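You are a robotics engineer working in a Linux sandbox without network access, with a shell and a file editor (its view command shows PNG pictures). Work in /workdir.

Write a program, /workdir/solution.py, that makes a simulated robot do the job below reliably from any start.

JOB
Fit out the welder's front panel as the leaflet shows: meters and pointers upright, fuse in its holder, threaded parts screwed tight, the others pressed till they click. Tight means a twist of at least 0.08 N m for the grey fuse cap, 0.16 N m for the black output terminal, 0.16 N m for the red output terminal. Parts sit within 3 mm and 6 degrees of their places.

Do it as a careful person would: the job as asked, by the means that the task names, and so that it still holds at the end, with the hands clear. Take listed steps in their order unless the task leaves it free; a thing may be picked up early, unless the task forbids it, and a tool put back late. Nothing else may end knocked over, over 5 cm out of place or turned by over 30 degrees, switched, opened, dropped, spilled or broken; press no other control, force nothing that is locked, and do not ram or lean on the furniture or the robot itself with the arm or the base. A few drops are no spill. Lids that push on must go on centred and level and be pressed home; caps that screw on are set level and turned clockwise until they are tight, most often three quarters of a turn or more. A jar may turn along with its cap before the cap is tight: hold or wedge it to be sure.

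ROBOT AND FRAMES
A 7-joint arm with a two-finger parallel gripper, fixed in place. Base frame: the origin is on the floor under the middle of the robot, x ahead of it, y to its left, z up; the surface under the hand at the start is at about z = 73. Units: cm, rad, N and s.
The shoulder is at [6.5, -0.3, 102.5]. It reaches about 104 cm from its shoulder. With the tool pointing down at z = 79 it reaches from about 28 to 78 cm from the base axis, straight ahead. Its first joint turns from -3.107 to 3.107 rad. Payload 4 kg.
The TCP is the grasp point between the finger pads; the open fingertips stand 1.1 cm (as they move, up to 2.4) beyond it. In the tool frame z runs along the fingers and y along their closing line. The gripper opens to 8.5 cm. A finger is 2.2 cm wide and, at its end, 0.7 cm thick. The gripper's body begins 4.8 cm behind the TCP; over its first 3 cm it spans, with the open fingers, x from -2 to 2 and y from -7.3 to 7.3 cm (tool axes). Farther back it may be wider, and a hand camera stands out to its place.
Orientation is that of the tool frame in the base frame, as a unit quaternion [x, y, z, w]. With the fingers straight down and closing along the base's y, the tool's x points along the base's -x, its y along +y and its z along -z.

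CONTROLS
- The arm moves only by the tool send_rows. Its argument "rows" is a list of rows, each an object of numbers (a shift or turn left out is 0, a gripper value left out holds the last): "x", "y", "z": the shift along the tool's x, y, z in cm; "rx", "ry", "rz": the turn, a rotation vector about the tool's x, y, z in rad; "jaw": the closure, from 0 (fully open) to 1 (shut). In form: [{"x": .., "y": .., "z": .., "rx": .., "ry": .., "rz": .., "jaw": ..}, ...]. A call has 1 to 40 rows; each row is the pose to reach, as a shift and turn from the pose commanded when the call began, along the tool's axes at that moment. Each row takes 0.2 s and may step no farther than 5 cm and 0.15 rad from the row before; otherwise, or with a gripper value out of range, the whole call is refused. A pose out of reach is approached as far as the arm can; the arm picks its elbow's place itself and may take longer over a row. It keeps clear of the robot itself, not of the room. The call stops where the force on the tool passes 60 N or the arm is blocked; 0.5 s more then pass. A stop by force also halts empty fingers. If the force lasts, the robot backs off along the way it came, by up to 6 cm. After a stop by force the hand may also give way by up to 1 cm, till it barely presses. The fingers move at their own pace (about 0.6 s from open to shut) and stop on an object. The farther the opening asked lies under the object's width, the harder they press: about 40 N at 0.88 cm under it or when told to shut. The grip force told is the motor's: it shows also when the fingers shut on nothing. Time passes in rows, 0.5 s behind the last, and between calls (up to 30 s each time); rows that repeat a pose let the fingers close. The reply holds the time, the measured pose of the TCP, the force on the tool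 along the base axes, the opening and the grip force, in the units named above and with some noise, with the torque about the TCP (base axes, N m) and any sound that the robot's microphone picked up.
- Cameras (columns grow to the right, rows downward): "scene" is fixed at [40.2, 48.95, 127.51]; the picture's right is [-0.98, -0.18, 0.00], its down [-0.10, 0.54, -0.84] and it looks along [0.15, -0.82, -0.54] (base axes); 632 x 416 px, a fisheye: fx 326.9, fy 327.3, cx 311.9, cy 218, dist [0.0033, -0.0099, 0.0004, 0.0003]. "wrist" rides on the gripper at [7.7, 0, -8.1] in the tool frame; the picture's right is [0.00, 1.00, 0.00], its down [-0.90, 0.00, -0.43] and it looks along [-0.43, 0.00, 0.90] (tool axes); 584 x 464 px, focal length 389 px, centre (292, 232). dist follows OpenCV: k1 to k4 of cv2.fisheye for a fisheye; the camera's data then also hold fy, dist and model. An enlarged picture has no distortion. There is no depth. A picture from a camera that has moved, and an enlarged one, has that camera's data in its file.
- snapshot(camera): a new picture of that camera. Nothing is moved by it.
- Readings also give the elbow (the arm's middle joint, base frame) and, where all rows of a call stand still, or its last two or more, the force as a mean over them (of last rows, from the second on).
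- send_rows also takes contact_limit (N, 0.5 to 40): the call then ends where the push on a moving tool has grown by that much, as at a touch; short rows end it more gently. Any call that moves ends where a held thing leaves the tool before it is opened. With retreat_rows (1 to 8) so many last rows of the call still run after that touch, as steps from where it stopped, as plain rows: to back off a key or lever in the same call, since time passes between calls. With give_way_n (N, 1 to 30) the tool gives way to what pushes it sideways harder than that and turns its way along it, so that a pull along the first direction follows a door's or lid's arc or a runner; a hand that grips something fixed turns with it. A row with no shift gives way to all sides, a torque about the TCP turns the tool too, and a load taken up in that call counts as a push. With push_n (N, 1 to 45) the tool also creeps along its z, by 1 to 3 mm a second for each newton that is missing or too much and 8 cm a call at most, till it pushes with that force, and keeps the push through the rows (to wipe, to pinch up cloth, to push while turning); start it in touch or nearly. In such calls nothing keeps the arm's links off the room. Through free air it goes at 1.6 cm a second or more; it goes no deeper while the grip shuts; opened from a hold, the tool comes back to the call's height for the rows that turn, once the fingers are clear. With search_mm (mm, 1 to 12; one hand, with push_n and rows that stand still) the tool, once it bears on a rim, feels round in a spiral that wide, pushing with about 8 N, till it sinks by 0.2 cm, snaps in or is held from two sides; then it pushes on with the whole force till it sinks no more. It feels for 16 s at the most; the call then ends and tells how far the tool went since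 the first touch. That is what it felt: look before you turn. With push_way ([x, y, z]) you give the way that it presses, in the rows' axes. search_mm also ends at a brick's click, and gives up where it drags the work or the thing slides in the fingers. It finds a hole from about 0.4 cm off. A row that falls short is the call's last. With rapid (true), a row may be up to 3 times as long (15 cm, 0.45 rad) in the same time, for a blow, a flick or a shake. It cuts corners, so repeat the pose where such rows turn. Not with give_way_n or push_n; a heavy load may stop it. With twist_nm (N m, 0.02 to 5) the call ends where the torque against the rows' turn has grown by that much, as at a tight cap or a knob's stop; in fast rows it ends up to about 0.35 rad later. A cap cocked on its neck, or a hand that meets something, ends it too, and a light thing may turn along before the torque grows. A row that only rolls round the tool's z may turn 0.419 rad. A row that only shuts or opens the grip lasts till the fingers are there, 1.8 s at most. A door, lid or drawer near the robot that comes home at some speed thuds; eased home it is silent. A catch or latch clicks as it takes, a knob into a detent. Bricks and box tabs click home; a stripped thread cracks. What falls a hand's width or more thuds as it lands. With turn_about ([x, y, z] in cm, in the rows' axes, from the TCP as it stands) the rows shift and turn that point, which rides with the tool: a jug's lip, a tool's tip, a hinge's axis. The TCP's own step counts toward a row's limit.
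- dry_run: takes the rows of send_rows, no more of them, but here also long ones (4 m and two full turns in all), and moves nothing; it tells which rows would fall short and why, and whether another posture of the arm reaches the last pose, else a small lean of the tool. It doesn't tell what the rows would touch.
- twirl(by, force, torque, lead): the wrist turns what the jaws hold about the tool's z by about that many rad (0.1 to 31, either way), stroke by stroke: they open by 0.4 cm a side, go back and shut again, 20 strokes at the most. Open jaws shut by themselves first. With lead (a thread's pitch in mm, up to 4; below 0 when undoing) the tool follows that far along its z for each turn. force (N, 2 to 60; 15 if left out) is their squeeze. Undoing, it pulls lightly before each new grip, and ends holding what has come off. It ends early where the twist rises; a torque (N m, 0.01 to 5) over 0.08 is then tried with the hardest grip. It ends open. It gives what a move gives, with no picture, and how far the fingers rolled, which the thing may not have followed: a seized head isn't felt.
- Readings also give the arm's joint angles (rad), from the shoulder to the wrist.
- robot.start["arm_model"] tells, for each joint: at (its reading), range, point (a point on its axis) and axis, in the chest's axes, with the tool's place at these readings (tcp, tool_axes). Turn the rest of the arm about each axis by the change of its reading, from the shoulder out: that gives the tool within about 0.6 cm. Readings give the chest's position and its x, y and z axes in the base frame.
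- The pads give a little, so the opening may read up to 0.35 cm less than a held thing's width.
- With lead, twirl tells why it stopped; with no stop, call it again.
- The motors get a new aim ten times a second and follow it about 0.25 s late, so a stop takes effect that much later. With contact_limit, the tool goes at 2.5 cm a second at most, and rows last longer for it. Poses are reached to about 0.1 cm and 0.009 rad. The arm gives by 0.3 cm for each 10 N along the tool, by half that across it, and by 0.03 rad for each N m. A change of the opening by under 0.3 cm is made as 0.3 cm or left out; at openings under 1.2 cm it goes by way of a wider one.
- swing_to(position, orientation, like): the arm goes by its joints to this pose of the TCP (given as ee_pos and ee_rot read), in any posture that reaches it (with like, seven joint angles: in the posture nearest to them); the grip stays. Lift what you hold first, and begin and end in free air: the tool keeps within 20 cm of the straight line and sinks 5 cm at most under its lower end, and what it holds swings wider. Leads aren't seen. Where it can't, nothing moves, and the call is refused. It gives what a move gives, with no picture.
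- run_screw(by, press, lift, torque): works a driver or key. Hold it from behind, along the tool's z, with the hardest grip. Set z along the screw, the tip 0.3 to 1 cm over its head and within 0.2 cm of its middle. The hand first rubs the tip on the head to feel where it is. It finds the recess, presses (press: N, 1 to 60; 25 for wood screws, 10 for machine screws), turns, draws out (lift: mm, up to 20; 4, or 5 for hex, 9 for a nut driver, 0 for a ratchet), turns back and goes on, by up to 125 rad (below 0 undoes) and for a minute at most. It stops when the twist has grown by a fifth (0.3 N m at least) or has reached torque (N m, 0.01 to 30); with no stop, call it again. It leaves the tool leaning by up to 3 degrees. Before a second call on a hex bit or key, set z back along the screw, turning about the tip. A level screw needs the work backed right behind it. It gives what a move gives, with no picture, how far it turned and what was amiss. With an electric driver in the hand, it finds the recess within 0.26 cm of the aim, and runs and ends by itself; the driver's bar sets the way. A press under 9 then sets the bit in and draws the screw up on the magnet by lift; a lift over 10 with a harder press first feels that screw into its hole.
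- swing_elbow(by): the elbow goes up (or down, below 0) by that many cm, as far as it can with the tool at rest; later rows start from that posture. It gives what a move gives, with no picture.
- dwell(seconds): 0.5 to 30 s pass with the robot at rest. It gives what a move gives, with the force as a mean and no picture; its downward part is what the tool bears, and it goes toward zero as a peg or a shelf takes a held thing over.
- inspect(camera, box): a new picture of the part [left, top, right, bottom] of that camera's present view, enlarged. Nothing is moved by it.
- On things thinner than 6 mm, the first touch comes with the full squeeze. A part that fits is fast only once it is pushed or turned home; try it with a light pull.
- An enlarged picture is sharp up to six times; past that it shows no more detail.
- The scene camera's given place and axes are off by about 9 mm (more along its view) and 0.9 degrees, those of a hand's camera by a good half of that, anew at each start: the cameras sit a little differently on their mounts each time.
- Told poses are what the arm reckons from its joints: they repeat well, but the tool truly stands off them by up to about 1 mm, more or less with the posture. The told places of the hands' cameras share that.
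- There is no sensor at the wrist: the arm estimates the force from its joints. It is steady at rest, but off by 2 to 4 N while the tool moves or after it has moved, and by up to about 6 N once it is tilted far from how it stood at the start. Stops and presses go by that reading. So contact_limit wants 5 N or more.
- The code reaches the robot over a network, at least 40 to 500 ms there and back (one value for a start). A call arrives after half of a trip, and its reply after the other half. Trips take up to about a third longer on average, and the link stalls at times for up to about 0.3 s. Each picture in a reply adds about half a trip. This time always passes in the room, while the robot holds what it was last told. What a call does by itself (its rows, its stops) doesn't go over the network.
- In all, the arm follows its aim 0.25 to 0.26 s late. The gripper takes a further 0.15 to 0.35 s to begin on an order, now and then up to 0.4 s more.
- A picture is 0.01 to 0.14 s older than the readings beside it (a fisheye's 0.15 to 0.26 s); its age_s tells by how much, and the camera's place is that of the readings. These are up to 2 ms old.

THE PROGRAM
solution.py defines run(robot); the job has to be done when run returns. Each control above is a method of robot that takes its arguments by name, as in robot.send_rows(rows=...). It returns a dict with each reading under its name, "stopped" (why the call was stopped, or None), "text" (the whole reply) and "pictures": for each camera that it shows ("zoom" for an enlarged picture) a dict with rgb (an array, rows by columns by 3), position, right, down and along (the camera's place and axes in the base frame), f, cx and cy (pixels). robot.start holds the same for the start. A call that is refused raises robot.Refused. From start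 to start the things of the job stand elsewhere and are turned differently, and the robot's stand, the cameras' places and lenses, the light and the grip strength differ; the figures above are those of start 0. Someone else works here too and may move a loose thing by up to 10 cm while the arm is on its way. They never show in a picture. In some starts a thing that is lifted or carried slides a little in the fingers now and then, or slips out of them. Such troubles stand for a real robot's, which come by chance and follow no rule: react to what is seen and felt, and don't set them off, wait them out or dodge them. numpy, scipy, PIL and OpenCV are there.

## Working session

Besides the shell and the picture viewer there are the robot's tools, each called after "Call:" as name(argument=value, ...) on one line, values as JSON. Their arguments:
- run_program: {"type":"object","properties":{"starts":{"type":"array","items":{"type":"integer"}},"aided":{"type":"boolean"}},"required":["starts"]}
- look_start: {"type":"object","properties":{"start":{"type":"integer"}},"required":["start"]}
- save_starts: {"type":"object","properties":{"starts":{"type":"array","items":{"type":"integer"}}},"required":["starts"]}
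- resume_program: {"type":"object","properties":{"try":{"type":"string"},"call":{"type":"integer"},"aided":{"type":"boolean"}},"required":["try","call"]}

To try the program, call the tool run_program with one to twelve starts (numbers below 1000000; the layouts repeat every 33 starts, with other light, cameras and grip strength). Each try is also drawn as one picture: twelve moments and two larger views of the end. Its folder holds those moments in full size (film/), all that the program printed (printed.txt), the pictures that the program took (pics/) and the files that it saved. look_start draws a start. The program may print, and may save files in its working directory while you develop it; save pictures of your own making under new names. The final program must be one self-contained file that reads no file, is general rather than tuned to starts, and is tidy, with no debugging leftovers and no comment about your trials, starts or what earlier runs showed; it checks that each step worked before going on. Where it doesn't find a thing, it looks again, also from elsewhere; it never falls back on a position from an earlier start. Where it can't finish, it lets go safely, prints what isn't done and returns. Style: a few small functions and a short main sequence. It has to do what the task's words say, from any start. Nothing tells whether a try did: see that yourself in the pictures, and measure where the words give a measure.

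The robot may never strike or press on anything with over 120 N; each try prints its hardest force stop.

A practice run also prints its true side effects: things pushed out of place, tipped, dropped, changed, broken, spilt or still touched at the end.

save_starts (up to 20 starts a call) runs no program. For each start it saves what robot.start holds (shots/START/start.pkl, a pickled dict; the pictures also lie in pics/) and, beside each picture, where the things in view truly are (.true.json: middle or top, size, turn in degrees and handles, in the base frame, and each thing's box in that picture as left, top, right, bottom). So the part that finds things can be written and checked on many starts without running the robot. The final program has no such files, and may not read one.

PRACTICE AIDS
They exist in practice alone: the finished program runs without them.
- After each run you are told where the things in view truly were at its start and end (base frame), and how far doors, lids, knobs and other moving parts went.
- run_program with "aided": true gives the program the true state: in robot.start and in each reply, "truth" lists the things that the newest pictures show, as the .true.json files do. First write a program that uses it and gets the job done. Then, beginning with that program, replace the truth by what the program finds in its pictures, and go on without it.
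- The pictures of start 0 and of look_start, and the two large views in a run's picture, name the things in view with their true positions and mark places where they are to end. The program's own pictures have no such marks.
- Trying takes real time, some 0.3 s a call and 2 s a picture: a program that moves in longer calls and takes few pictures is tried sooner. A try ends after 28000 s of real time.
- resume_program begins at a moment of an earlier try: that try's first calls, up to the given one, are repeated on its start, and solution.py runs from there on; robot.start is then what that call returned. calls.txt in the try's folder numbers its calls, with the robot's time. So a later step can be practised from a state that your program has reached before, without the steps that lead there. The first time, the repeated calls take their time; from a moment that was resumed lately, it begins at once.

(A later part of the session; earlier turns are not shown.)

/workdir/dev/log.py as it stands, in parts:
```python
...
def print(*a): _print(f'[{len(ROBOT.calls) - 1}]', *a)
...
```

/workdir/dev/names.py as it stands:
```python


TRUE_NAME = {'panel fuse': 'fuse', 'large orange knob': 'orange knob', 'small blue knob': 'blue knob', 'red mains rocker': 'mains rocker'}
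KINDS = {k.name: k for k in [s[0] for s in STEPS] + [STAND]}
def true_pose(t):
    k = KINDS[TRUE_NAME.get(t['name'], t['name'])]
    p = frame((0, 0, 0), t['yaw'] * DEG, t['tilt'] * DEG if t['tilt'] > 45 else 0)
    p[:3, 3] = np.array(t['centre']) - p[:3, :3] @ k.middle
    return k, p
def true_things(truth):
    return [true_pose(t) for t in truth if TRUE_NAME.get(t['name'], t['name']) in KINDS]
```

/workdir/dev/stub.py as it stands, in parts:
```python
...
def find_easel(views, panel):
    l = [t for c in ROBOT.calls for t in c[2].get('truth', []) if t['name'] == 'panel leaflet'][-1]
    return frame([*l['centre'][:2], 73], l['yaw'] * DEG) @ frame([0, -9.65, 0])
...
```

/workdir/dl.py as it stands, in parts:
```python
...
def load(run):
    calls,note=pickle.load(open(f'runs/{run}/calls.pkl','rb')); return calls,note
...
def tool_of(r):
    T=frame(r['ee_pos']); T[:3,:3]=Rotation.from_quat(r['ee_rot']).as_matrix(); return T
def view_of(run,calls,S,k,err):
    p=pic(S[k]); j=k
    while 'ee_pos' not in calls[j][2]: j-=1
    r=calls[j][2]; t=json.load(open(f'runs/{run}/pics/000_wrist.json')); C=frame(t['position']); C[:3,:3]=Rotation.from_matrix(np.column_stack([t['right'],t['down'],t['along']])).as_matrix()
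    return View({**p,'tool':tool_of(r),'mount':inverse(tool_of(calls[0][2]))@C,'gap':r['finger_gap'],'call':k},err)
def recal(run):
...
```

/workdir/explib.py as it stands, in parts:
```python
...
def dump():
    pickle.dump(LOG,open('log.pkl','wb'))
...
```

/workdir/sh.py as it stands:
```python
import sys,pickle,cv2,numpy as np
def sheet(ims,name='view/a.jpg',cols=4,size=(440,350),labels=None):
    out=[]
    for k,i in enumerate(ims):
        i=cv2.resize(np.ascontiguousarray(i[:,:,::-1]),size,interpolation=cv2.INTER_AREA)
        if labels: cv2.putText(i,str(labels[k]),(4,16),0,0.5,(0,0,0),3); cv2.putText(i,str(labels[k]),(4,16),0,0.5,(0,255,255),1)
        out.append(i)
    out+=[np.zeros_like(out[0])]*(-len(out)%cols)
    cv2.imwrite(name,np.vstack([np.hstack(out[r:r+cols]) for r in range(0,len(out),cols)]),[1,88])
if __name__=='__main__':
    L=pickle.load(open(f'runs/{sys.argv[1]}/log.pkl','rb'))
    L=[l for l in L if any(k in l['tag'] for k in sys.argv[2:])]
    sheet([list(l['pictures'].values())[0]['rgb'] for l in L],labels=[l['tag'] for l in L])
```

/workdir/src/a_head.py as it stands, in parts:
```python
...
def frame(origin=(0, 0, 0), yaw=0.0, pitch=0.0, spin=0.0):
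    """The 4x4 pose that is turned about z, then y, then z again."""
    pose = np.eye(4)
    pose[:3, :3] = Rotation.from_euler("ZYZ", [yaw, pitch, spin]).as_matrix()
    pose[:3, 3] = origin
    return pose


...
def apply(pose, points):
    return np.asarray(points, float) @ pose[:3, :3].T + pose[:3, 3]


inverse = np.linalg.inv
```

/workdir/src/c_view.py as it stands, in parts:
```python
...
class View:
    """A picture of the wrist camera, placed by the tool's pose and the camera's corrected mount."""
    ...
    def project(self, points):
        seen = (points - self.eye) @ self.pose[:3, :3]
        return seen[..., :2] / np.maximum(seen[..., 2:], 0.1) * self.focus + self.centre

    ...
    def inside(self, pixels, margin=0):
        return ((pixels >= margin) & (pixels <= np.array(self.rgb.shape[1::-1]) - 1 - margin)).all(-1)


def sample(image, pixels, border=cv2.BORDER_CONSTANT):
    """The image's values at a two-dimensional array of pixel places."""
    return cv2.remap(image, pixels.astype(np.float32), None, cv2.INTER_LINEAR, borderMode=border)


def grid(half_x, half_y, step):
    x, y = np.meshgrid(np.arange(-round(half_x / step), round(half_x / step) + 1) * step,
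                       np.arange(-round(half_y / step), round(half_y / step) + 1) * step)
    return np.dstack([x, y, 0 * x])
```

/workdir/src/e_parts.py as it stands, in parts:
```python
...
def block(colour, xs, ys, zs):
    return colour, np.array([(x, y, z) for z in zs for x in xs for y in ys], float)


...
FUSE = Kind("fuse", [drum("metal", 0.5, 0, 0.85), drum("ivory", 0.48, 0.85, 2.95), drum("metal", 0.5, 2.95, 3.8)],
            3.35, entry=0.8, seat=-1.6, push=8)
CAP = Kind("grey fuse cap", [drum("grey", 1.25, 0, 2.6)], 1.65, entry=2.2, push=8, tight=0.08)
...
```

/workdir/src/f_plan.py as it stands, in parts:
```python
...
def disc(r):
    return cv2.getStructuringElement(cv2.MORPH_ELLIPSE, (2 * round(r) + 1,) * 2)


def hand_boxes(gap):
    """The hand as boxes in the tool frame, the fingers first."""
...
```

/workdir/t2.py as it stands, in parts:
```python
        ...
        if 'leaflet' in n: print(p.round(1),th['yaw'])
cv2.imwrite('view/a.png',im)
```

```bash
cd /workdir && W=60 python3 tr.py 013_start22 116 123;  python3 tr.py 013_start22 150 184 q; echo; W=50 python3 tr.py 013_start11 252 275;  W=50 python3 tr.py 013_start11 286 298; W=50 python3 tr.py 013_start11 346 360
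```

```text
   grip [55.3  49.4  77.02] [42.  0.] 5.6 None
117 aim_at t504 [55.36 49.41 85.01] y42 t0 g8.52 Fz1  T[55.3 49.4 74.5] 132 0 
   grip [55.3  49.4  77.02] [42.  0.] 5.6 None
119 take t506 [55.36 49.4 81.96] y42 t0 g7.24 Fz1  T[54.5 59.0 74.5] 131 0 
120 take t508 [55.34 49.39 77.02] y42 t0 g7.24 Fz2  T[54.5 59.2 74.5] 131 0 
121 set_gap t510 [55.33 49.39 77.0] y42 t0 g0.00 Fz2  T[54.5 59.2 74.5] 131 0 
122 set_gap t511 [55.33 49.39 77.0] y42 t0 g1.00 Fz1   
123 let_go t512 [55.29 49.39 84.89] y42 t-0 g1.00 Fz-1   
   grip [55.3  49.4  77.18] [132.   0.] 4.8 None
150 press t565 [65.46 26.04 79.25] y-135 t-1 g5.60 Fz0 went: [-0.07 -0.02 -0.12] heard: snap stop 2: it sank and bears again o q[0.6 1.1 0.6 1.0 -0.5 1.2 -2.5] T[65.5 26.0 76.7] -45 0 
151 set_gap t566 [65.46 26.04 79.25] y-135 t-1 g5.60 Fz1  q[0.6 1.1 0.6 1.0 -0.5 1.2 -2.5] T[65.5 26.0 76.7] -45 0 
152 set_gap t567 [65.46 26.04 79.25] y-135 t-1 g6.40 Fz0  q[0.6 1.1 0.6 1.0 -0.5 1.2 -2.5] T[65.5 26.0 76.7] -45 0 
153 let_go t568 [65.44 25.96 87.19] y-135 t-1 g6.40 Fz1  q[0.6 1.0 0.6 0.9 -0.5 1.3 -2.5] T[65.5 26.0 76.7] -45 0 
   grip [49.6   2.8  77.11] [-138.    0.] 5.2 None
155 aim_at t571 [49.58 2.9 85.13] y-138 t-0 g8.52 Fz1  q[0.5 0.6 0.6 1.8 -0.4 0.8 -2.0] T[49.6 2.8 74.5] 162 0 
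   grip [49.6   2.8  77.11] [-138.    0.] 5.2 None
157 take t573 [49.56 2.76 82.08] y-138 t-0 g6.80 Fz1  q[0.4 0.6 0.6 1.9 -0.5 0.8 -2.0] T[49.6 2.8 74.5] 162 0 
158 take t575 [49.55 2.75 77.09] y-138 t-0 g6.80 Fz1  q[0.4 0.7 0.5 1.9 -0.6 0.6 -1.9] T[49.6 2.8 74.5] 162 0 
159 set_gap t577 [49.6 2.77 77.13] y-138 t-0 g5.16 Fz4  q[0.4 0.7 0.5 1.9 -0.6 0.6 -1.9] T[49.6 2.8 74.5] 162 0 
160 lift t578 [49.6 2.75 84.38] y-138 t0 g5.16 Fz1  q[0.5 0.6 0.6 1.8 -0.5 0.8 -2.0] T[49.6 2.8 81.7] 162 0 
161 line_up t583 [72.06 19.56 84.16] y15 t-0 g5.16 Fz2  q[0.3 1.1 -0.0 0.6 0.0 1.4 -0.0] T[72.0 19.6 81.5] -45 0 
163 line_up t584 [72.06 19.55 84.22] y15 t-0 g5.16 Fz2  q[0.3 1.1 -0.0 0.6 0.0 1.4 -0.0] T[72.1 19.5 81.6] -45 0 
164 insert t586 [72.03 19.49 81.31] y15 t0 g5.16 Fz-0  q[0.3 1.1 -0.0 0.7 0.0 1.3 -0.0] T[72.0 19.5 78.7] -45 0 
165 press t597 [71.96 19.52 79.31] y15 t1 g5.16 Fz1 went: [-0.07 -0.01 -0.13] heard: snap stop 2: it sank and bears again o q[0.3 1.1 -0.0 0.7 0.0 1.2 -0.0] T[72.0 19.5 76.7] -44 0 
166 set_gap t598 [71.96 19.52 79.31] y15 t1 g5.16 Fz2  q[0.3 1.1 -0.0 0.7 0.0 1.2 -0.0] T[72.0 19.5 76.7] -44 0 
167 set_gap t599 [71.96 19.52 79.31] y15 t1 g6.04 Fz1  q[0.3 1.1 -0.0 0.7 0.0 1.2 -0.0] T[72.0 19.5 76.7] -44 0 
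168 let_go t600 [71.79 19.49 87.23] y15 t1 g6.04 Fz0  q[0.3 1.1 -0.0 0.7 0.0 1.4 -0.0] T[72.0 19.5 76.7] -44 0 
   grip [67.01  0.91 75.76] [-61. -30.] 3.17 -30
170 aim_at t606 [69.03 -2.58 82.71] y-61 t-30 g8.52 Fz4  q[-0.2 1.3 0.0 0.3 -0.4 1.8 -0.9] T[66.6 1.6 74.1] 179 96 
   grip [67.01  0.91 75.76] [-61. -30.] 3.17 -30
172 take t609 [68.32 -1.3 80.3] y-61 t-30 g4.84 Fz3  q[-0.2 1.3 0.0 0.5 -0.4 1.7 -0.8] T[66.6 1.6 74.1] 179 96 
173 take t612 [67.0 0.9 75.72] y-61 t-30 g4.84 Fz4  q[-0.2 1.3 0.0 0.7 -0.4 1.6 -0.8] T[66.6 1.6 74.1] 179 96 
174 set_gap t613 [66.99 0.91 75.7] y-61 t-30 g3.04 Fz4  q[-0.2 1.3 0.0 0.7 -0.4 1.6 -0.8] T[66.6 1.6 74.1] 165 94 
175 lift t615 [67.0 0.9 82.83] y-61 t-30 g3.04 Fz4  q[-0.2 1.2 0.0 0.6 -0.4 1.7 -0.8] T[66.6 1.6 81.3] 165 94 
176 set_down t616 [66.99 -7.05 79.67] y-66 t-30 g3.04 Fz3  q[-0.3 1.3 0.0 0.5 -0.4 1.7 -0.8] T[66.7 -6.3 78.1] 164 94 
178 set_down t618 [67.0 -7.18 79.69] y-66 t-30 g3.04 Fz3  q[-0.3 1.3 0.0 0.5 -0.4 1.7 -0.8] T[66.7 -6.5 78.1] 162 94 
179 set_down t618 [67.02 -7.26 77.04] y-66 t-30 g3.04 Fz4  q[-0.3 1.3 0.0 0.6 -0.4 1.6 -0.8] T[66.7 -6.6 75.5] 162 94 
180 set_down t620 [67.01 -7.22 75.64] y-66 t-30 g3.04 Fz5  q[-0.3 1.3 0.0 0.6 -0.4 1.6 -0.8] T[66.7 -6.5 74.1] 161 94 
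181 set_gap t621 [66.98 -7.22 75.52] y-66 t-30 g4.68 Fz4  q[-0.3 1.3 0.0 0.6 -0.4 1.6 -0.8] T[66.7 -6.1 74.1] 102 96 
182 let_go t622 [68.0 -9.52 79.8] y-66 t-30 g4.68 Fz4  q[-0.3 1.4 0.0 0.3 -0.4 1.8 -0.8] T[66.7 -6.1 74.1] 102 96 
183 set_gap t624 [68.0 -9.48 79.79] y-66 t-30 g5.68 Fz4  q[-0.3 1.4 0.0 0.3 -0.4 1.8 -0.8]  
184 let_go t626 [68.51 -10.81 82.3] y-66 t-30 g5.68 Fz3 out of reach approached as far as q[-0.3 1.5 0.0 0.0 -0.4 2.0 -0.9]  

253 line_up t732 [46.41 37.8 84.39] y45 t0 g3.28 Fz-1  T[46.4 37.8 81.7] -45 0 
254 insert t734 [46.31 37.82 81.38] y44 t0 g3.28 Fz1  T[46.3 37.8 78.7] -46 0 
255 press t743 [46.2 37.64 79.71] y45 t0 g3.28 Fz1 went: [-0.14 -0.2 -1.48] stop 2: it sank and bears again or is held from t T[46.2 37.6 77.0] -45 0 
256 set_gap t744 [46.21 37.64 79.7] y45 t0 g3.28 Fz1  T[46.2 37.6 77.0] -45 0 
257 is_fast t746 [46.24 37.65 80.03] y45 t0 g3.28 Fz-2  T[46.3 37.6 77.4] -45 0 
258 lift t747 [46.21 37.61 84.22] y45 t0 g3.28 Fz-2  T[46.3 37.6 81.5] -45 0 
259 line_up t748 [46.38 37.84 84.26] y45 t0 g3.28 Fz-2  T[46.4 37.8 81.6] -45 0 
261 line_up t749 [46.26 37.83 84.33] y44 t0 g3.28 Fz-2  T[46.3 37.8 81.7] -46 0 
262 insert t751 [46.3 37.82 81.42] y44 t0 g3.28 Fz1  T[46.3 37.8 78.8] -46 0 
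263 press t758 [46.16 37.68 79.69] y45 t-0 g3.28 Fz1 went: [-0.18 -0.16 -1.47] stop 2: it sank and bears again or is held from t T[46.2 37.6 77.0] -45 0 
264 set_gap t758 [46.16 37.68 79.69] y45 t-0 g3.28 Fz1  T[46.2 37.6 77.0] -45 0 
265 is_fast t760 [46.15 37.67 79.99] y45 t-0 g3.28 Fz-1  T[46.2 37.6 77.4] -45 0 
266 lift t761 [46.14 37.72 84.36] y45 t-0 g3.28 Fz-0  T[46.2 37.7 81.7] -45 0 
267 line_up t762 [46.3 37.82 84.33] y45 t-0 g3.28 Fz0  T[46.3 37.8 81.7] -45 0 
269 line_up t763 [46.39 37.82 84.32] y44 t-0 g3.28 Fz-0  T[46.4 37.8 81.7] -46 0 
270 insert t765 [46.29 37.76 81.37] y44 t-0 g3.28 Fz1  T[46.3 37.7 78.7] -46 0 
271 press t773 [46.16 37.73 79.69] y45 t-0 g3.28 Fz2 went: [-0.17 -0.07 -1.46] stop 2: it sank and bears again or is held from t T[46.2 37.7 77.0] -45 1 
272 set_gap t774 [46.17 37.74 79.69] y45 t-0 g3.28 Fz2  T[46.2 37.7 77.0] -45 1 
273 is_fast t776 [46.17 37.72 79.91] y45 t0 g3.28 Fz-2  T[46.2 37.7 77.3] -45 1 
274 lift t777 [46.17 37.76 84.3] y45 t0 g3.28 Fz-1  T[46.2 37.7 81.6] -45 1 
275 lift t777 [46.22 37.77 84.4] y45 t0 g3.28 Fz-1   
286 take t791 [40.29 50.12 77.08] y55 t0 g4.88 Fz1  T[40.3 50.1 74.5] -35 0 
287 set_gap t793 [40.29 50.12 77.09] y55 t0 g3.32 Fz1  T[40.3 50.1 74.5] -35 0 
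288 lift t794 [40.3 50.12 84.27] y55 t0 g3.32 Fz-1  T[40.4 50.1 81.7] -35 0 
289 line_up t796 [46.25 37.78 84.37] y45 t0 g3.32 Fz-1  T[46.3 37.8 81.8] -45 0 
291 line_up t797 [46.27 37.76 84.43] y45 t-0 g3.32 Fz-2  T[46.3 37.7 81.8] -45 0 
292 insert t799 [46.31 37.75 81.42] y45 t-0 g3.32 Fz-0  T[46.3 37.7 78.8] -45 0 
293 press t803 [46.15 37.69 79.63] y45 t0 g3.32 Fz1 went: [-0.12 -0.07 -1.45] stop 2: it sank and bears again or is held from t T[46.2 37.7 77.0] -45 0 
294 set_gap t804 [46.15 37.69 79.63] y45 t0 g3.32 Fz1  T[46.2 37.7 77.0] -45 0 
295 is_fast t806 [46.14 37.69 80.01] y45 t0 g3.32 Fz-1  T[46.2 37.7 77.4] -45 0 
296 lift t807 [46.13 37.72 84.34] y45 t-0 g3.32 Fz-2  T[46.2 37.7 81.8] -45 0 
297 line_up t808 [46.33 37.74 84.34] y45 t-0 g3.32 Fz-2  T[46.4 37.7 81.8] -45 0 
   grip [40.2  50.   77.15] [56.  0.] 3.25 None
347 take t880 [40.15 50.03 82.08] y56 t-0 g4.88 Fz0  T[40.2 50.0 74.5] -34 0 
348 take t882 [40.25 49.96 77.17] y56 t-0 g4.88 Fz1  T[40.2 50.0 74.5] -34 0 
349 set_gap t884 [40.26 49.97 77.18] y56 t-0 g3.32 Fz1  T[40.3 50.0 74.5] -34 1 
350 lift t885 [40.21 49.97 84.36] y56 t-0 g3.32 Fz-2  T[40.3 49.9 81.7] -34 0 
351 line_up t887 [46.29 37.88 84.38] y45 t-0 g3.32 Fz-1  T[46.3 37.8 81.7] -46 1 
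353 line_up t889 [46.32 37.79 84.34] y45 t0 g3.32 Fz-1  T[46.4 37.8 81.7] -45 1 
354 insert t891 [46.34 37.84 81.42] y46 t0 g3.28 Fz1  T[46.4 37.8 78.8] -45 1 
355 press t898 [46.2 37.65 79.57] y45 t0 g3.28 Fz0 went: [-0.14 -0.19 -1.6] heard: snap stop 2: it sank and bears again or is held from t T[46.2 37.6 76.9] -45 0 
356 set_gap t899 [46.2 37.65 79.57] y45 t0 g3.28 Fz1  T[46.2 37.6 76.9] -45 0 
357 set_gap t900 [46.19 37.65 79.56] y45 t0 g4.08 Fz0  T[46.2 37.6 76.9] -45 0 
358 let_go t901 [46.2 37.59 87.51] y45 t0 g4.08 Fz-2  T[46.2 37.6 76.9] -45 0 
   grip [61.3  9.  75.9] [48.  0.] 2.4 None
360 aim_at t904 [61.34 9.02 83.86] y48 t-0 g8.52 Fz-0  T[61.3 9.0 74.0] 33 0 
```

```bash
cd /workdir
cat > slides.py <<'E'
from dl import *
for run in sys.argv[1:]:
    calls,note=load(run); ref=None; n=0
    for i,(name,kw,r,tag) in enumerate(calls):
        if 'ee_pos' not in r: continue
        part,where=tag.split('|') if '|' in tag else ('','')
        tr=[t for t in r.get('truth',[]) if TRUE_NAME.get(t['name'],t['name'])==part]
        if not tr: continue
        t=min(tr,key=lambda t:np.linalg.norm(np.array(t['centre'])-r['ee_pos'])); p=apply(inverse(tool_of(r)),t['centre'])
        if where.startswith('lift<take') and ref is None: ref=prev; n+=1
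        if ref is not None and ('let_go' in where or 'screw' in where or 'search' in where or 'aim_at' in where): ref=None
        if ref is not None and np.linalg.norm(p-ref)>0.2: print(run,i,'lift#',n,part,where[:20],(p-ref).round(2),'tilt',t['tilt'],'gap',r['finger_gap']); ref=p
        prev=p
    print(run,'lifts',n)
E
python3 slides.py 012_start0 013_start3 013_start11 013_start22 013_start29 | cut -c1-150
```

```text
012_start0 lifts 8
013_start3 73 lift# 3 black output terminal travel<line_up<inser [0.07 0.12 1.16] tilt 1 gap 3.75
013_start3 75 lift# 3 black output terminal travel<line_up<inser [-3.21 -7.79  2.66] tilt 126 gap 0.0
013_start3 76 lift# 3 black output terminal set_gap<check_hold<t [-7.21 -3.49  3.3 ] tilt 63 gap 0.0
013_start3 88 lift# 4 black output terminal set_down [0.31 0.31 0.55] tilt 82 gap 3.29
013_start3 110 lift# 5 black output terminal set_down [0.   0.05 0.23] tilt 69 gap 3.2
013_start3 lifts 9
013_start11 152 lift# 8 green pilot light travel<set_down [0.11 0.18 0.07] tilt 0 gap 2.16
013_start11 180 lift# 10 yellow pilot light travel<set_down [ 0.2   0.16 -0.01] tilt 0 gap 2.2
013_start11 208 lift# 12 red pilot light travel<set_down [0.19 0.1  0.02] tilt 1 gap 2.0
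013_start11 400 lift# 21 blue knob press<insert [-0.11  0.2   0.02] tilt 0 gap 2.36
013_start11 lifts 21
013_start22 lifts 9
013_start29 101 lift# 4 red output terminal lift<take [-0.   -0.01  0.64] tilt 1 gap 3.77
013_start29 102 lift# 4 red output terminal travel<line_up<inser [-0.89 -2.59  6.3 ] tilt 90 gap 0.0
013_start29 103 lift# 4 red output terminal set_gap<check_hold<t [-1.33 -0.05 -0.01] tilt 90 gap 0.0
013_start29 196 lift# 11 red output terminal travel<set_down [ 13.04 -32.26  77.88] tilt 142 gap 0.0
013_start29 197 lift# 11 red output terminal set_gap<check_hold<t [-22.63 -92.77  15.41] tilt 105 gap 0.0
013_start29 lifts 11
```

```bash
cd /workdir && cat > src/g_see.py <<'E'


# ---------------------------------------------------------------- seeing the parts

def green(rgb):
    r, g, b = np.moveaxis(rgb.astype(np.float32), -1, 0)
    return (g > 1.2 * r + 5) & (g > 1.1 * b + 5)


def fill(image, pixels, value):
    cv2.fillConvexPoly(image, cv2.convexHull(np.rint(np.clip(pixels, -4000, 4000) * 16).astype(np.int32)), value, shift=4)


def drawing_order(view, kind, pose):
    """The kind's pieces by number, each before those that may hide it."""
    eye = pose[:3, 2] @ (view.eye - pose[:3, 3])
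    return np.argsort([-max(c[:, 2].min() - eye, eye - c[:, 2].max()) for _, c in kind.pieces], kind="stable")


def hand_mask(view):
    mask = np.zeros(view.rgb.shape[:2], np.uint8)
    for box in hand_boxes(view.picture["gap"])[:8]:
        fill(mask, view.project(apply(view.tool, block("", *box)[1])), 1)
    return mask
E
cat > t4.py <<'E'
from dl import *
runs=[f'011_start{s}' for s in (0,3,7,11,17,22)]+['012_start0','012_start7','013_start3','013_start11','013_start22','013_start29']
D={}
for run in runs:
    calls,note,S,err,panel=recal(run); acc={}
    first={}
    for c in calls[:40]:
        for t in c[2].get('truth',[]): first[t['name'],tuple(t['centre'])]=1
    for k in S:
        v=view_of(run,calls,S,k,err); hm=hand_mask(v)
        G=v.project(apply(panel,grid(8,12,.5))); ok=v.inside(G)&(sample(hm,G)==0)
        if ok.sum()>900 and k<36: acc.setdefault('panel',[]).append(np.median(sample(v.rgb,G)[ok],0)[None])
        g=green(v.rgb); acc.setdefault('bench',[]).append(v.rgb[g][::200])
        for t in calls[k][2]['truth']:
            if t['name']=='panel leaflet': continue
            if TRUE_NAME.get(t['name'],t['name']) not in KINDS: continue
            kind,p=true_pose(t)
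            if t['tilt']>3 and ((t['name'],tuple(t['centre'])) not in first or kind is FUSE): continue
            if t['centre'][2]>75.1: continue
            ids=np.zeros(hm.shape,np.uint8)
            for i in drawing_order(v,kind,p): fill(ids,v.project(apply(p,kind.pieces[i][1])),int(i)+1)
            sc=v.focus/np.linalg.norm(v.eye-p[:3,3])
            for i,(col,_) in enumerate(kind.pieces):
                m=cv2.erode(((ids==i+1)&(hm==0)).astype(np.uint8),disc(max(1,.1*sc)))>0
                px=v.rgb[m]
                if len(px): acc.setdefault((col,kind.name),[]).append(px[np.random.choice(len(px),min(len(px),60))])
    D[run]={k:np.vstack(a) for k,a in acc.items()}
    print(run,np.median(D[run]['panel'],0),np.median(D[run]['bench'],0),np.median(D[run].get(('grey',CAP.name),[[0,0,0]]),0))
pickle.dump(D,open('col.pkl','wb'))
keys=sorted({k for d in D.values() for k in d if k not in('panel','bench')})+['bench']
rows=[]
for k in keys:
    row=[]
    for run in runs:
        px=D[run].get(k,np.zeros((1,3),np.uint8)); px=px[np.random.choice(len(px),100)]; row.append(px[np.argsort(px.astype(int).sum(1))]); row.append(np.zeros((4,3),np.uint8))
    im=np.repeat(np.vstack(row)[None],20,0); im=np.hstack([np.zeros((20,230,3),np.uint8),im]); cv2.putText(im,str(k if k=='bench' else k[0]+' '+k[1]),(2,14),0,.42,(255,255,255)); rows.append(im)
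cv2.imwrite('view/a.png',np.vstack(rows)[:,:,::-1])
E
python3 t4.py
```

```text
011_start0 [90.5 87.5 89.5] [ 77. 159. 106.] [105. 106. 108.]
011_start3 [66.  68.5 72.5] [ 61. 148.  96.] [ 96. 102. 105.]
011_start7 [84.5 88.5 99.5] [ 75. 171. 125.] [112. 123. 135.]
011_start11 [69. 68. 68.] [ 62. 136.  86.] [95. 97. 95.]
011_start17 [54. 58. 64.] [ 52. 121.  85.] [71. 79. 83.]
011_start22 [57.5 56.5 55.5] [ 54. 116.  72.] [62. 63. 59.]
012_start0 [86.  83.5 85.5] [ 78. 156. 105.] [ 95. 107. 105.]
012_start7 [84. 87. 98.] [ 78. 175. 127.] [ 93.5 115.  114. ]
013_start3 [65. 68. 71.] [ 70. 161. 107.] [103.5 110.  113. ]
013_start11 [66. 66. 66.] [ 68. 138.  90.] [ 93. 100.  95.]
013_start22 [55. 53. 52.] [ 54. 119.  74.] [65. 71. 62.]
013_start29 [71.5 68.5 69. ] [ 73. 141.  92.] [89.  92.5 87. ]
```

View /workdir/view/a.png

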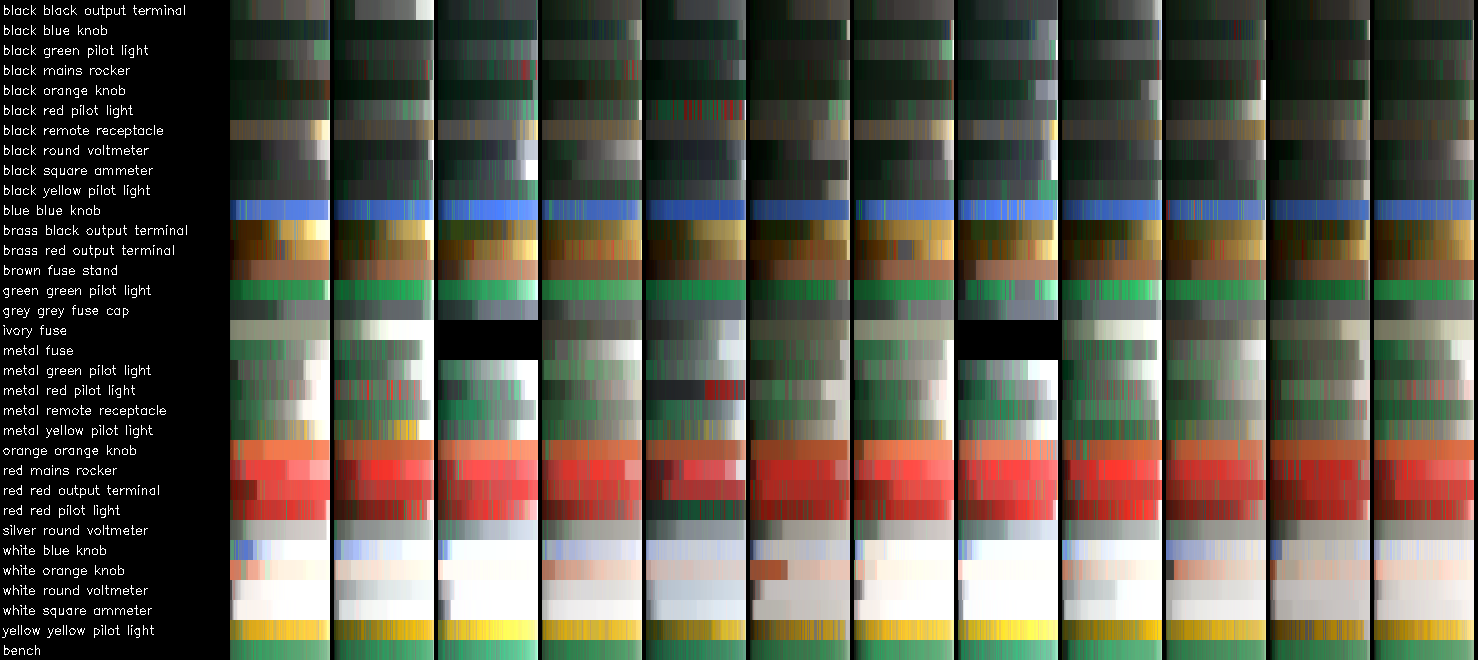

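```bash
cd /workdir && cat > t4.py <<'E'
import pickle,numpy as np,cv2
D=pickle.load(open('col.pkl','rb')); M={}
for run,d in D.items():
    g=70/np.median(d['panel'],0)
    for k,px in d.items():
        if k=='panel' or (run=='011_start17' and k[1]=='red pilot light'): continue
        n=k if k=='bench' else k[0]
        if k[:2]==('black','remote receptacle'): n='insert'
        px=px[np.random.choice(len(px),300)]; M.setdefault(n,[]).append(px*g)
for n,a in M.items():
    a=np.vstack(a); o=np.argsort(a.sum(1)); a=a[o]; N=len(a)
    print(n.ljust(7),*[np.median(a[max(0,int((q-.02)*N)):int((q+.02)*N)],0).round().astype(int) for q in (.03,.2,.5,.8,.92,.98)])
E
python3 t4.py
cat > t5.py <<'E'
from dl import *
L=pickle.load(open('runs/007_start1/log.pkl','rb')); fix=np.load('fix1.npy')[:7]
def oldview(p):
    C=frame(p['position']); C[:3,:3]=Rotation.from_matrix(np.column_stack([p['right'],p['down'],p['along']])).as_matrix()
    return View({**p,'tool':C,'mount':np.eye(4),'gap':8.5},fix)
T=json.load(open('shots/1/pics/000_scene.true.json'))['things']
if __name__=='__main__':
  print([l['tag'] for l in L][:8], L[0].keys())
E
python3 t5.py
```

```text
bench   [33 78 50] [ 51 119  75] [ 67 141  92] [ 88 164 111] [104 180 126] [138 196 150]
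black   [ 5 18  8] [16 29 19] [41 45 39] [71 72 66] [101 107  96] [172 175 161]
white   [126 115 105] [210 201 178] [220 215 207] [250 248 244] [268 260 246] [275 266 254]
silver  [65 74 62] [111 118 106] [159 159 152] [185 184 174] [205 204 194] [231 234 223]
metal   [25 50 31] [50 90 60] [103 110  93] [165 165 149] [208 214 201] [270 262 251]
yellow  [71 71 16] [145 120  29] [196 160  36] [217 194  61] [231 204 100] [252 237 150]
red     [74 26 15] [137  41  30] [197  58  49] [215  78  68] [236 103  93] [242 161 152]
insert  [50 47 39] [62 58 51] [74 72 65] [112 103  80] [168 150 109] [212 198 147]
brass   [28 17  0] [55 37  4] [95 76 34] [164 134  70] [207 176  97] [257 229 160]
brown   [30 14  5] [70 45 25] [125  86  62] [155 107  76] [169 120  86] [188 144 111]
blue    [23 47 81] [ 53  86 150] [ 65 102 178] [ 81 116 194] [ 97 132 207] [122 156 223]
grey    [29 38 32] [46 56 48] [92 96 91] [112 113 112] [121 124 121] [133 142 132]
ivory   [58 54 45] [90 92 74] [120 125 104] [201 205 177] [259 260 237] [272 261 246]
orange  [106  57  32] [170  85  50] [198 100  61] [211 114  75] [223 122  81] [233 148 108]
green   [14 53 26] [25 97 49] [ 42 130  70] [ 63 152  89] [ 98 172 116] [158 204 163]
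['panel fuse|top', 'panel fuse|side', 'square ammeter|top', 'round voltmeter|top', 'round voltmeter|side', 'green pilot light|top', 'green pilot light|side', 'yellow pilot light|top'] dict_keys(['stopped', 'text', '5.26 times; it has an f, cx and cy of its own', 'truth', 'pictures', 'tag'])
```

```bash
cd /workdir && ls && wc -l src/* dev/* && cat src/a_head.py src/b_arm.py src/c_view.py
```

```text
__pycache__
ba.py
build.sh
col.pkl
dev
dl.py
explib.py
fix1.npy
lab.py
pan.py
pan0.pkl
pics
runs
sh.py
sheet.py
shots
side.py
slides.py
solution.py
src
start0
t1.py
t2.py
t3.py
t4.py
t5.py
tr.py
view
vis.py
   51 src/a_head.py
  114 src/b_arm.py
   39 src/c_view.py
   79 src/d_panel.py
  108 src/e_parts.py
  219 src/f_plan.py
   24 src/g_see.py
   43 src/h_bench.py
  199 src/i_work.py
   67 src/j_main.py
   49 dev/log.py
   11 dev/names.py
   28 dev/stub.py
   23 dev/survey.py
 1054 total
"""Fits out the welder's front panel in the order of its leaflet.

Lengths are in cm and angles in radians. A tool pose is (x, y, z, yaw, tilt): yaw is the
heading of the tool's x (the camera's side), and a positive tilt leans the fingers that way.
A part's own frame has its foot at the origin, z along its axis and y along its pointer.
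"""
from dataclasses import dataclass, field
from functools import lru_cache
from itertools import product

import cv2
import numpy as np
from scipy.optimize import least_squares
from scipy.spatial.transform import Rotation

UP = np.array([0.0, 0.0, 1.0])
DEG = np.pi / 180


def wrap(angle, period=2 * np.pi):
    return (angle + period / 2) % period - period / 2


def unit(v):
    return v / np.maximum(np.linalg.norm(v, axis=-1, keepdims=True), 1e-9)


def heading(v):
    return np.arctan2(v[1], v[0])


def frame(origin=(0, 0, 0), yaw=0.0, pitch=0.0, spin=0.0):
    """The 4x4 pose that is turned about z, then y, then z again."""
    pose = np.eye(4)
    pose[:3, :3] = Rotation.from_euler("ZYZ", [yaw, pitch, spin]).as_matrix()
    pose[:3, 3] = origin
    return pose


def nudged(pose, change):
    """The pose after a shift and a turn (six numbers) along its own axes."""
    step = frame(change[:3])
    step[:3, :3] = Rotation.from_rotvec(change[3:6]).as_matrix()
    return pose @ step


def apply(pose, points):
    return np.asarray(points, float) @ pose[:3, :3].T + pose[:3, 3]


inverse = np.linalg.inv


# ---------------------------------------------------------------- the arm

SHOULDER = np.array([6.0, 0.0, 102.5])
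UPPER_ARM, FOREARM, HAND = 42.1, 31.4, 30.95
CAMERA = np.array([7.7, 0.0, -8.1])
CAMERA_LEAN = 25.5 * DEG
WIDEST = 8.5


def tool_frame(pose):
    return frame(pose[:3], pose[3], np.pi - pose[4], np.pi)


def bearing(point):
    return heading(np.asarray(point[:2]) - SHOULDER[:2])


def radius(point):
    return np.linalg.norm(np.asarray(point[:2]) - SHOULDER[:2])


def tip_length(gap):
    """How far the fingertips stand beyond the TCP at this opening."""
    return min(np.sqrt(5.71 ** 2 - (gap / 2 - 0.49) ** 2) - 3.25, 2.4)


def tool_pose(point, yaw, tilt=0.0):
    """A pose whose yaw lies within half a turn of the wrist's middle."""
    return np.r_[point[:3], bearing(point) + wrap(yaw - bearing(point)), tilt]


def between(start, end, step=4.0):
    """Poses from start to end, each within one row's step of the last."""
    change = end - start
    count = max(np.linalg.norm(change[:3]) / step, np.abs(change[3:]).sum() / 0.13, 1)
    return np.linspace(start, end, int(np.ceil(count)) + 1)[1:]


class Arm:
    """Moves the tool, and keeps track of its commanded and its measured pose."""

    def __init__(self, robot):
        self.robot = robot
        self.camera_error = np.zeros(7)
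        # What is held: the part, its pose in the tool, its width and the tilt at which it can be set down.
        self.part = self.hold = self.width = self.end_tilt = None
        self.note(robot.start)
        told = robot.start["pictures"]["wrist"]
        camera = frame(told["position"])
        camera[:3, :3] = Rotation.from_matrix(np.column_stack([told["right"], told["down"], told["along"]])).as_matrix()
        self.mount = inverse(self.tool) @ camera

    def note(self, reply, aimed=None):
        self.reply = reply
        self.gap = reply["finger_gap"]
        self.tool = frame(reply["ee_pos"])
        self.tool[:3, :3] = Rotation.from_quat(reply["ee_rot"]).as_matrix()
        self.aim = self.tool
        if aimed is not None and not reply["stopped"]:
            miss = inverse(aimed) @ self.tool
            if np.linalg.norm(miss[:3, 3]) < 0.5:
                self.aim = nudged(aimed, 0.25 * self.twist(miss))
        near = bearing(self.tool[:3, 3]) + reply["joint angles"][4] + reply["joint angles"][6]
        yaw = near + wrap(heading(self.tool[:3, 1]) + np.pi / 2 - near)
        self.pose = np.r_[self.tool[:3, 3], yaw, np.arctan2(self.tool[2, 0], -self.tool[2, 2])]
        return reply

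    @staticmethod
    def twist(pose):
        return np.r_[pose[:3, 3], Rotation.from_matrix(pose[:3, :3]).as_rotvec()]

    def follow(self, poses, gap=None, **options):
        """Runs through the poses; tells whether it got to the last."""
        for first in range(0, len(poses), 38):
            frames = [tool_frame(pose) for pose in poses[first:first + 38]]
            rows = [dict(zip(("x", "y", "z", "rx", "ry", "rz"), self.twist(inverse(self.aim) @ f).tolist()))
                    for f in frames]
            if gap is not None:
                rows[0]["jaw"] = 1 - min(gap / WIDEST, 1)
            if self.note(self.robot.send_rows(rows=rows, **options), frames[-1])["stopped"]:
                return False
        return np.linalg.norm(self.pose[:3] - poses[-1][:3]) < 0.6

    def move(self, *goals, step=4.0, **options):
        starts = (self.pose,) + goals[:-1]
        return self.follow(np.vstack([between(a, b, step) for a, b in zip(starts, goals)]), **options)

    def set_gap(self, gap):
        self.note(self.robot.send_rows(rows=[{"jaw": 1 - min(gap / WIDEST, 1)}]), self.aim)

    def swing(self, pose):
        """Goes to the pose by the joints, into the posture with the elbow up."""
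        like = [bearing(pose), 0.5, 0.0, 1.4, 0.0, 1.1, pose[3] - bearing(pose)]
        turn = Rotation.from_matrix(tool_frame(pose)[:3, :3]).as_quat()
        self.note(self.robot.swing_to(position=pose[:3].tolist(), orientation=turn.tolist(),
                                      like=[float(q) for q in like]))

    def press(self, force, search):
        """Feels for the hole and pushes straight down; tells whether a catch was heard."""
        way = (-self.tool[2, :3]).tolist()
        return "snap" in self.note(self.robot.send_rows(rows=[{}] * 2, push_n=force, search_mm=search, push_way=way))["text"]

    def look(self):
        picture = self.robot.snapshot(camera="wrist")["pictures"]["wrist"]
        return View({**picture, "tool": self.tool, "mount": self.mount, "gap": self.gap}, self.camera_error)


def viewpoint(target, distance, yaw, tilt=CAMERA_LEAN):
    """The tool pose from which the camera has the target in the middle of its picture."""
    along = np.array([-np.sin(CAMERA_LEAN), 0, np.cos(CAMERA_LEAN)])
    turn = tool_frame([0, 0, 0, yaw, tilt])[:3, :3]
    return tool_pose(target - turn @ (CAMERA + distance * along), yaw, tilt)


# ---------------------------------------------------------------- pictures

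class View:
    """A picture of the wrist camera, placed by the tool's pose and the camera's corrected mount."""

    def __init__(self, picture, error):
        self.picture, self.rgb, self.tool = picture, picture["rgb"], picture["tool"]
        self.pose = nudged(self.tool @ picture["mount"], error)
        self.eye = self.pose[:3, 3]
        self.focus = picture["f"] * (1 + error[6])
        self.centre = np.array([picture["cx"], picture["cy"]]) - 0.5

    def project(self, points):
        seen = (points - self.eye) @ self.pose[:3, :3]
        return seen[..., :2] / np.maximum(seen[..., 2:], 0.1) * self.focus + self.centre

    def rays(self, pixels):
        flat = (np.asarray(pixels, float) - self.centre) / self.focus
        return np.concatenate([flat, np.ones_like(flat[..., :1])], -1) @ self.pose[:3, :3].T

    def on_level(self, pixels, z):
        rays = self.rays(pixels)
        return self.eye + rays * (z - self.eye[2]) / np.minimum(rays[..., 2:], -1e-3)

    def inside(self, pixels, margin=0):
        return ((pixels >= margin) & (pixels <= np.array(self.rgb.shape[1::-1]) - 1 - margin)).all(-1)


def sample(image, pixels, border=cv2.BORDER_CONSTANT):
    """The image's values at a two-dimensional array of pixel places."""
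    return cv2.remap(image, pixels.astype(np.float32), None, cv2.INTER_LINEAR, borderMode=border)


def grid(half_x, half_y, step):
    x, y = np.meshgrid(np.arange(-round(half_x / step), round(half_x / step) + 1) * step,
                       np.arange(-round(half_y / step), round(half_y / step) + 1) * step)
    return np.dstack([x, y, 0 * x])
```

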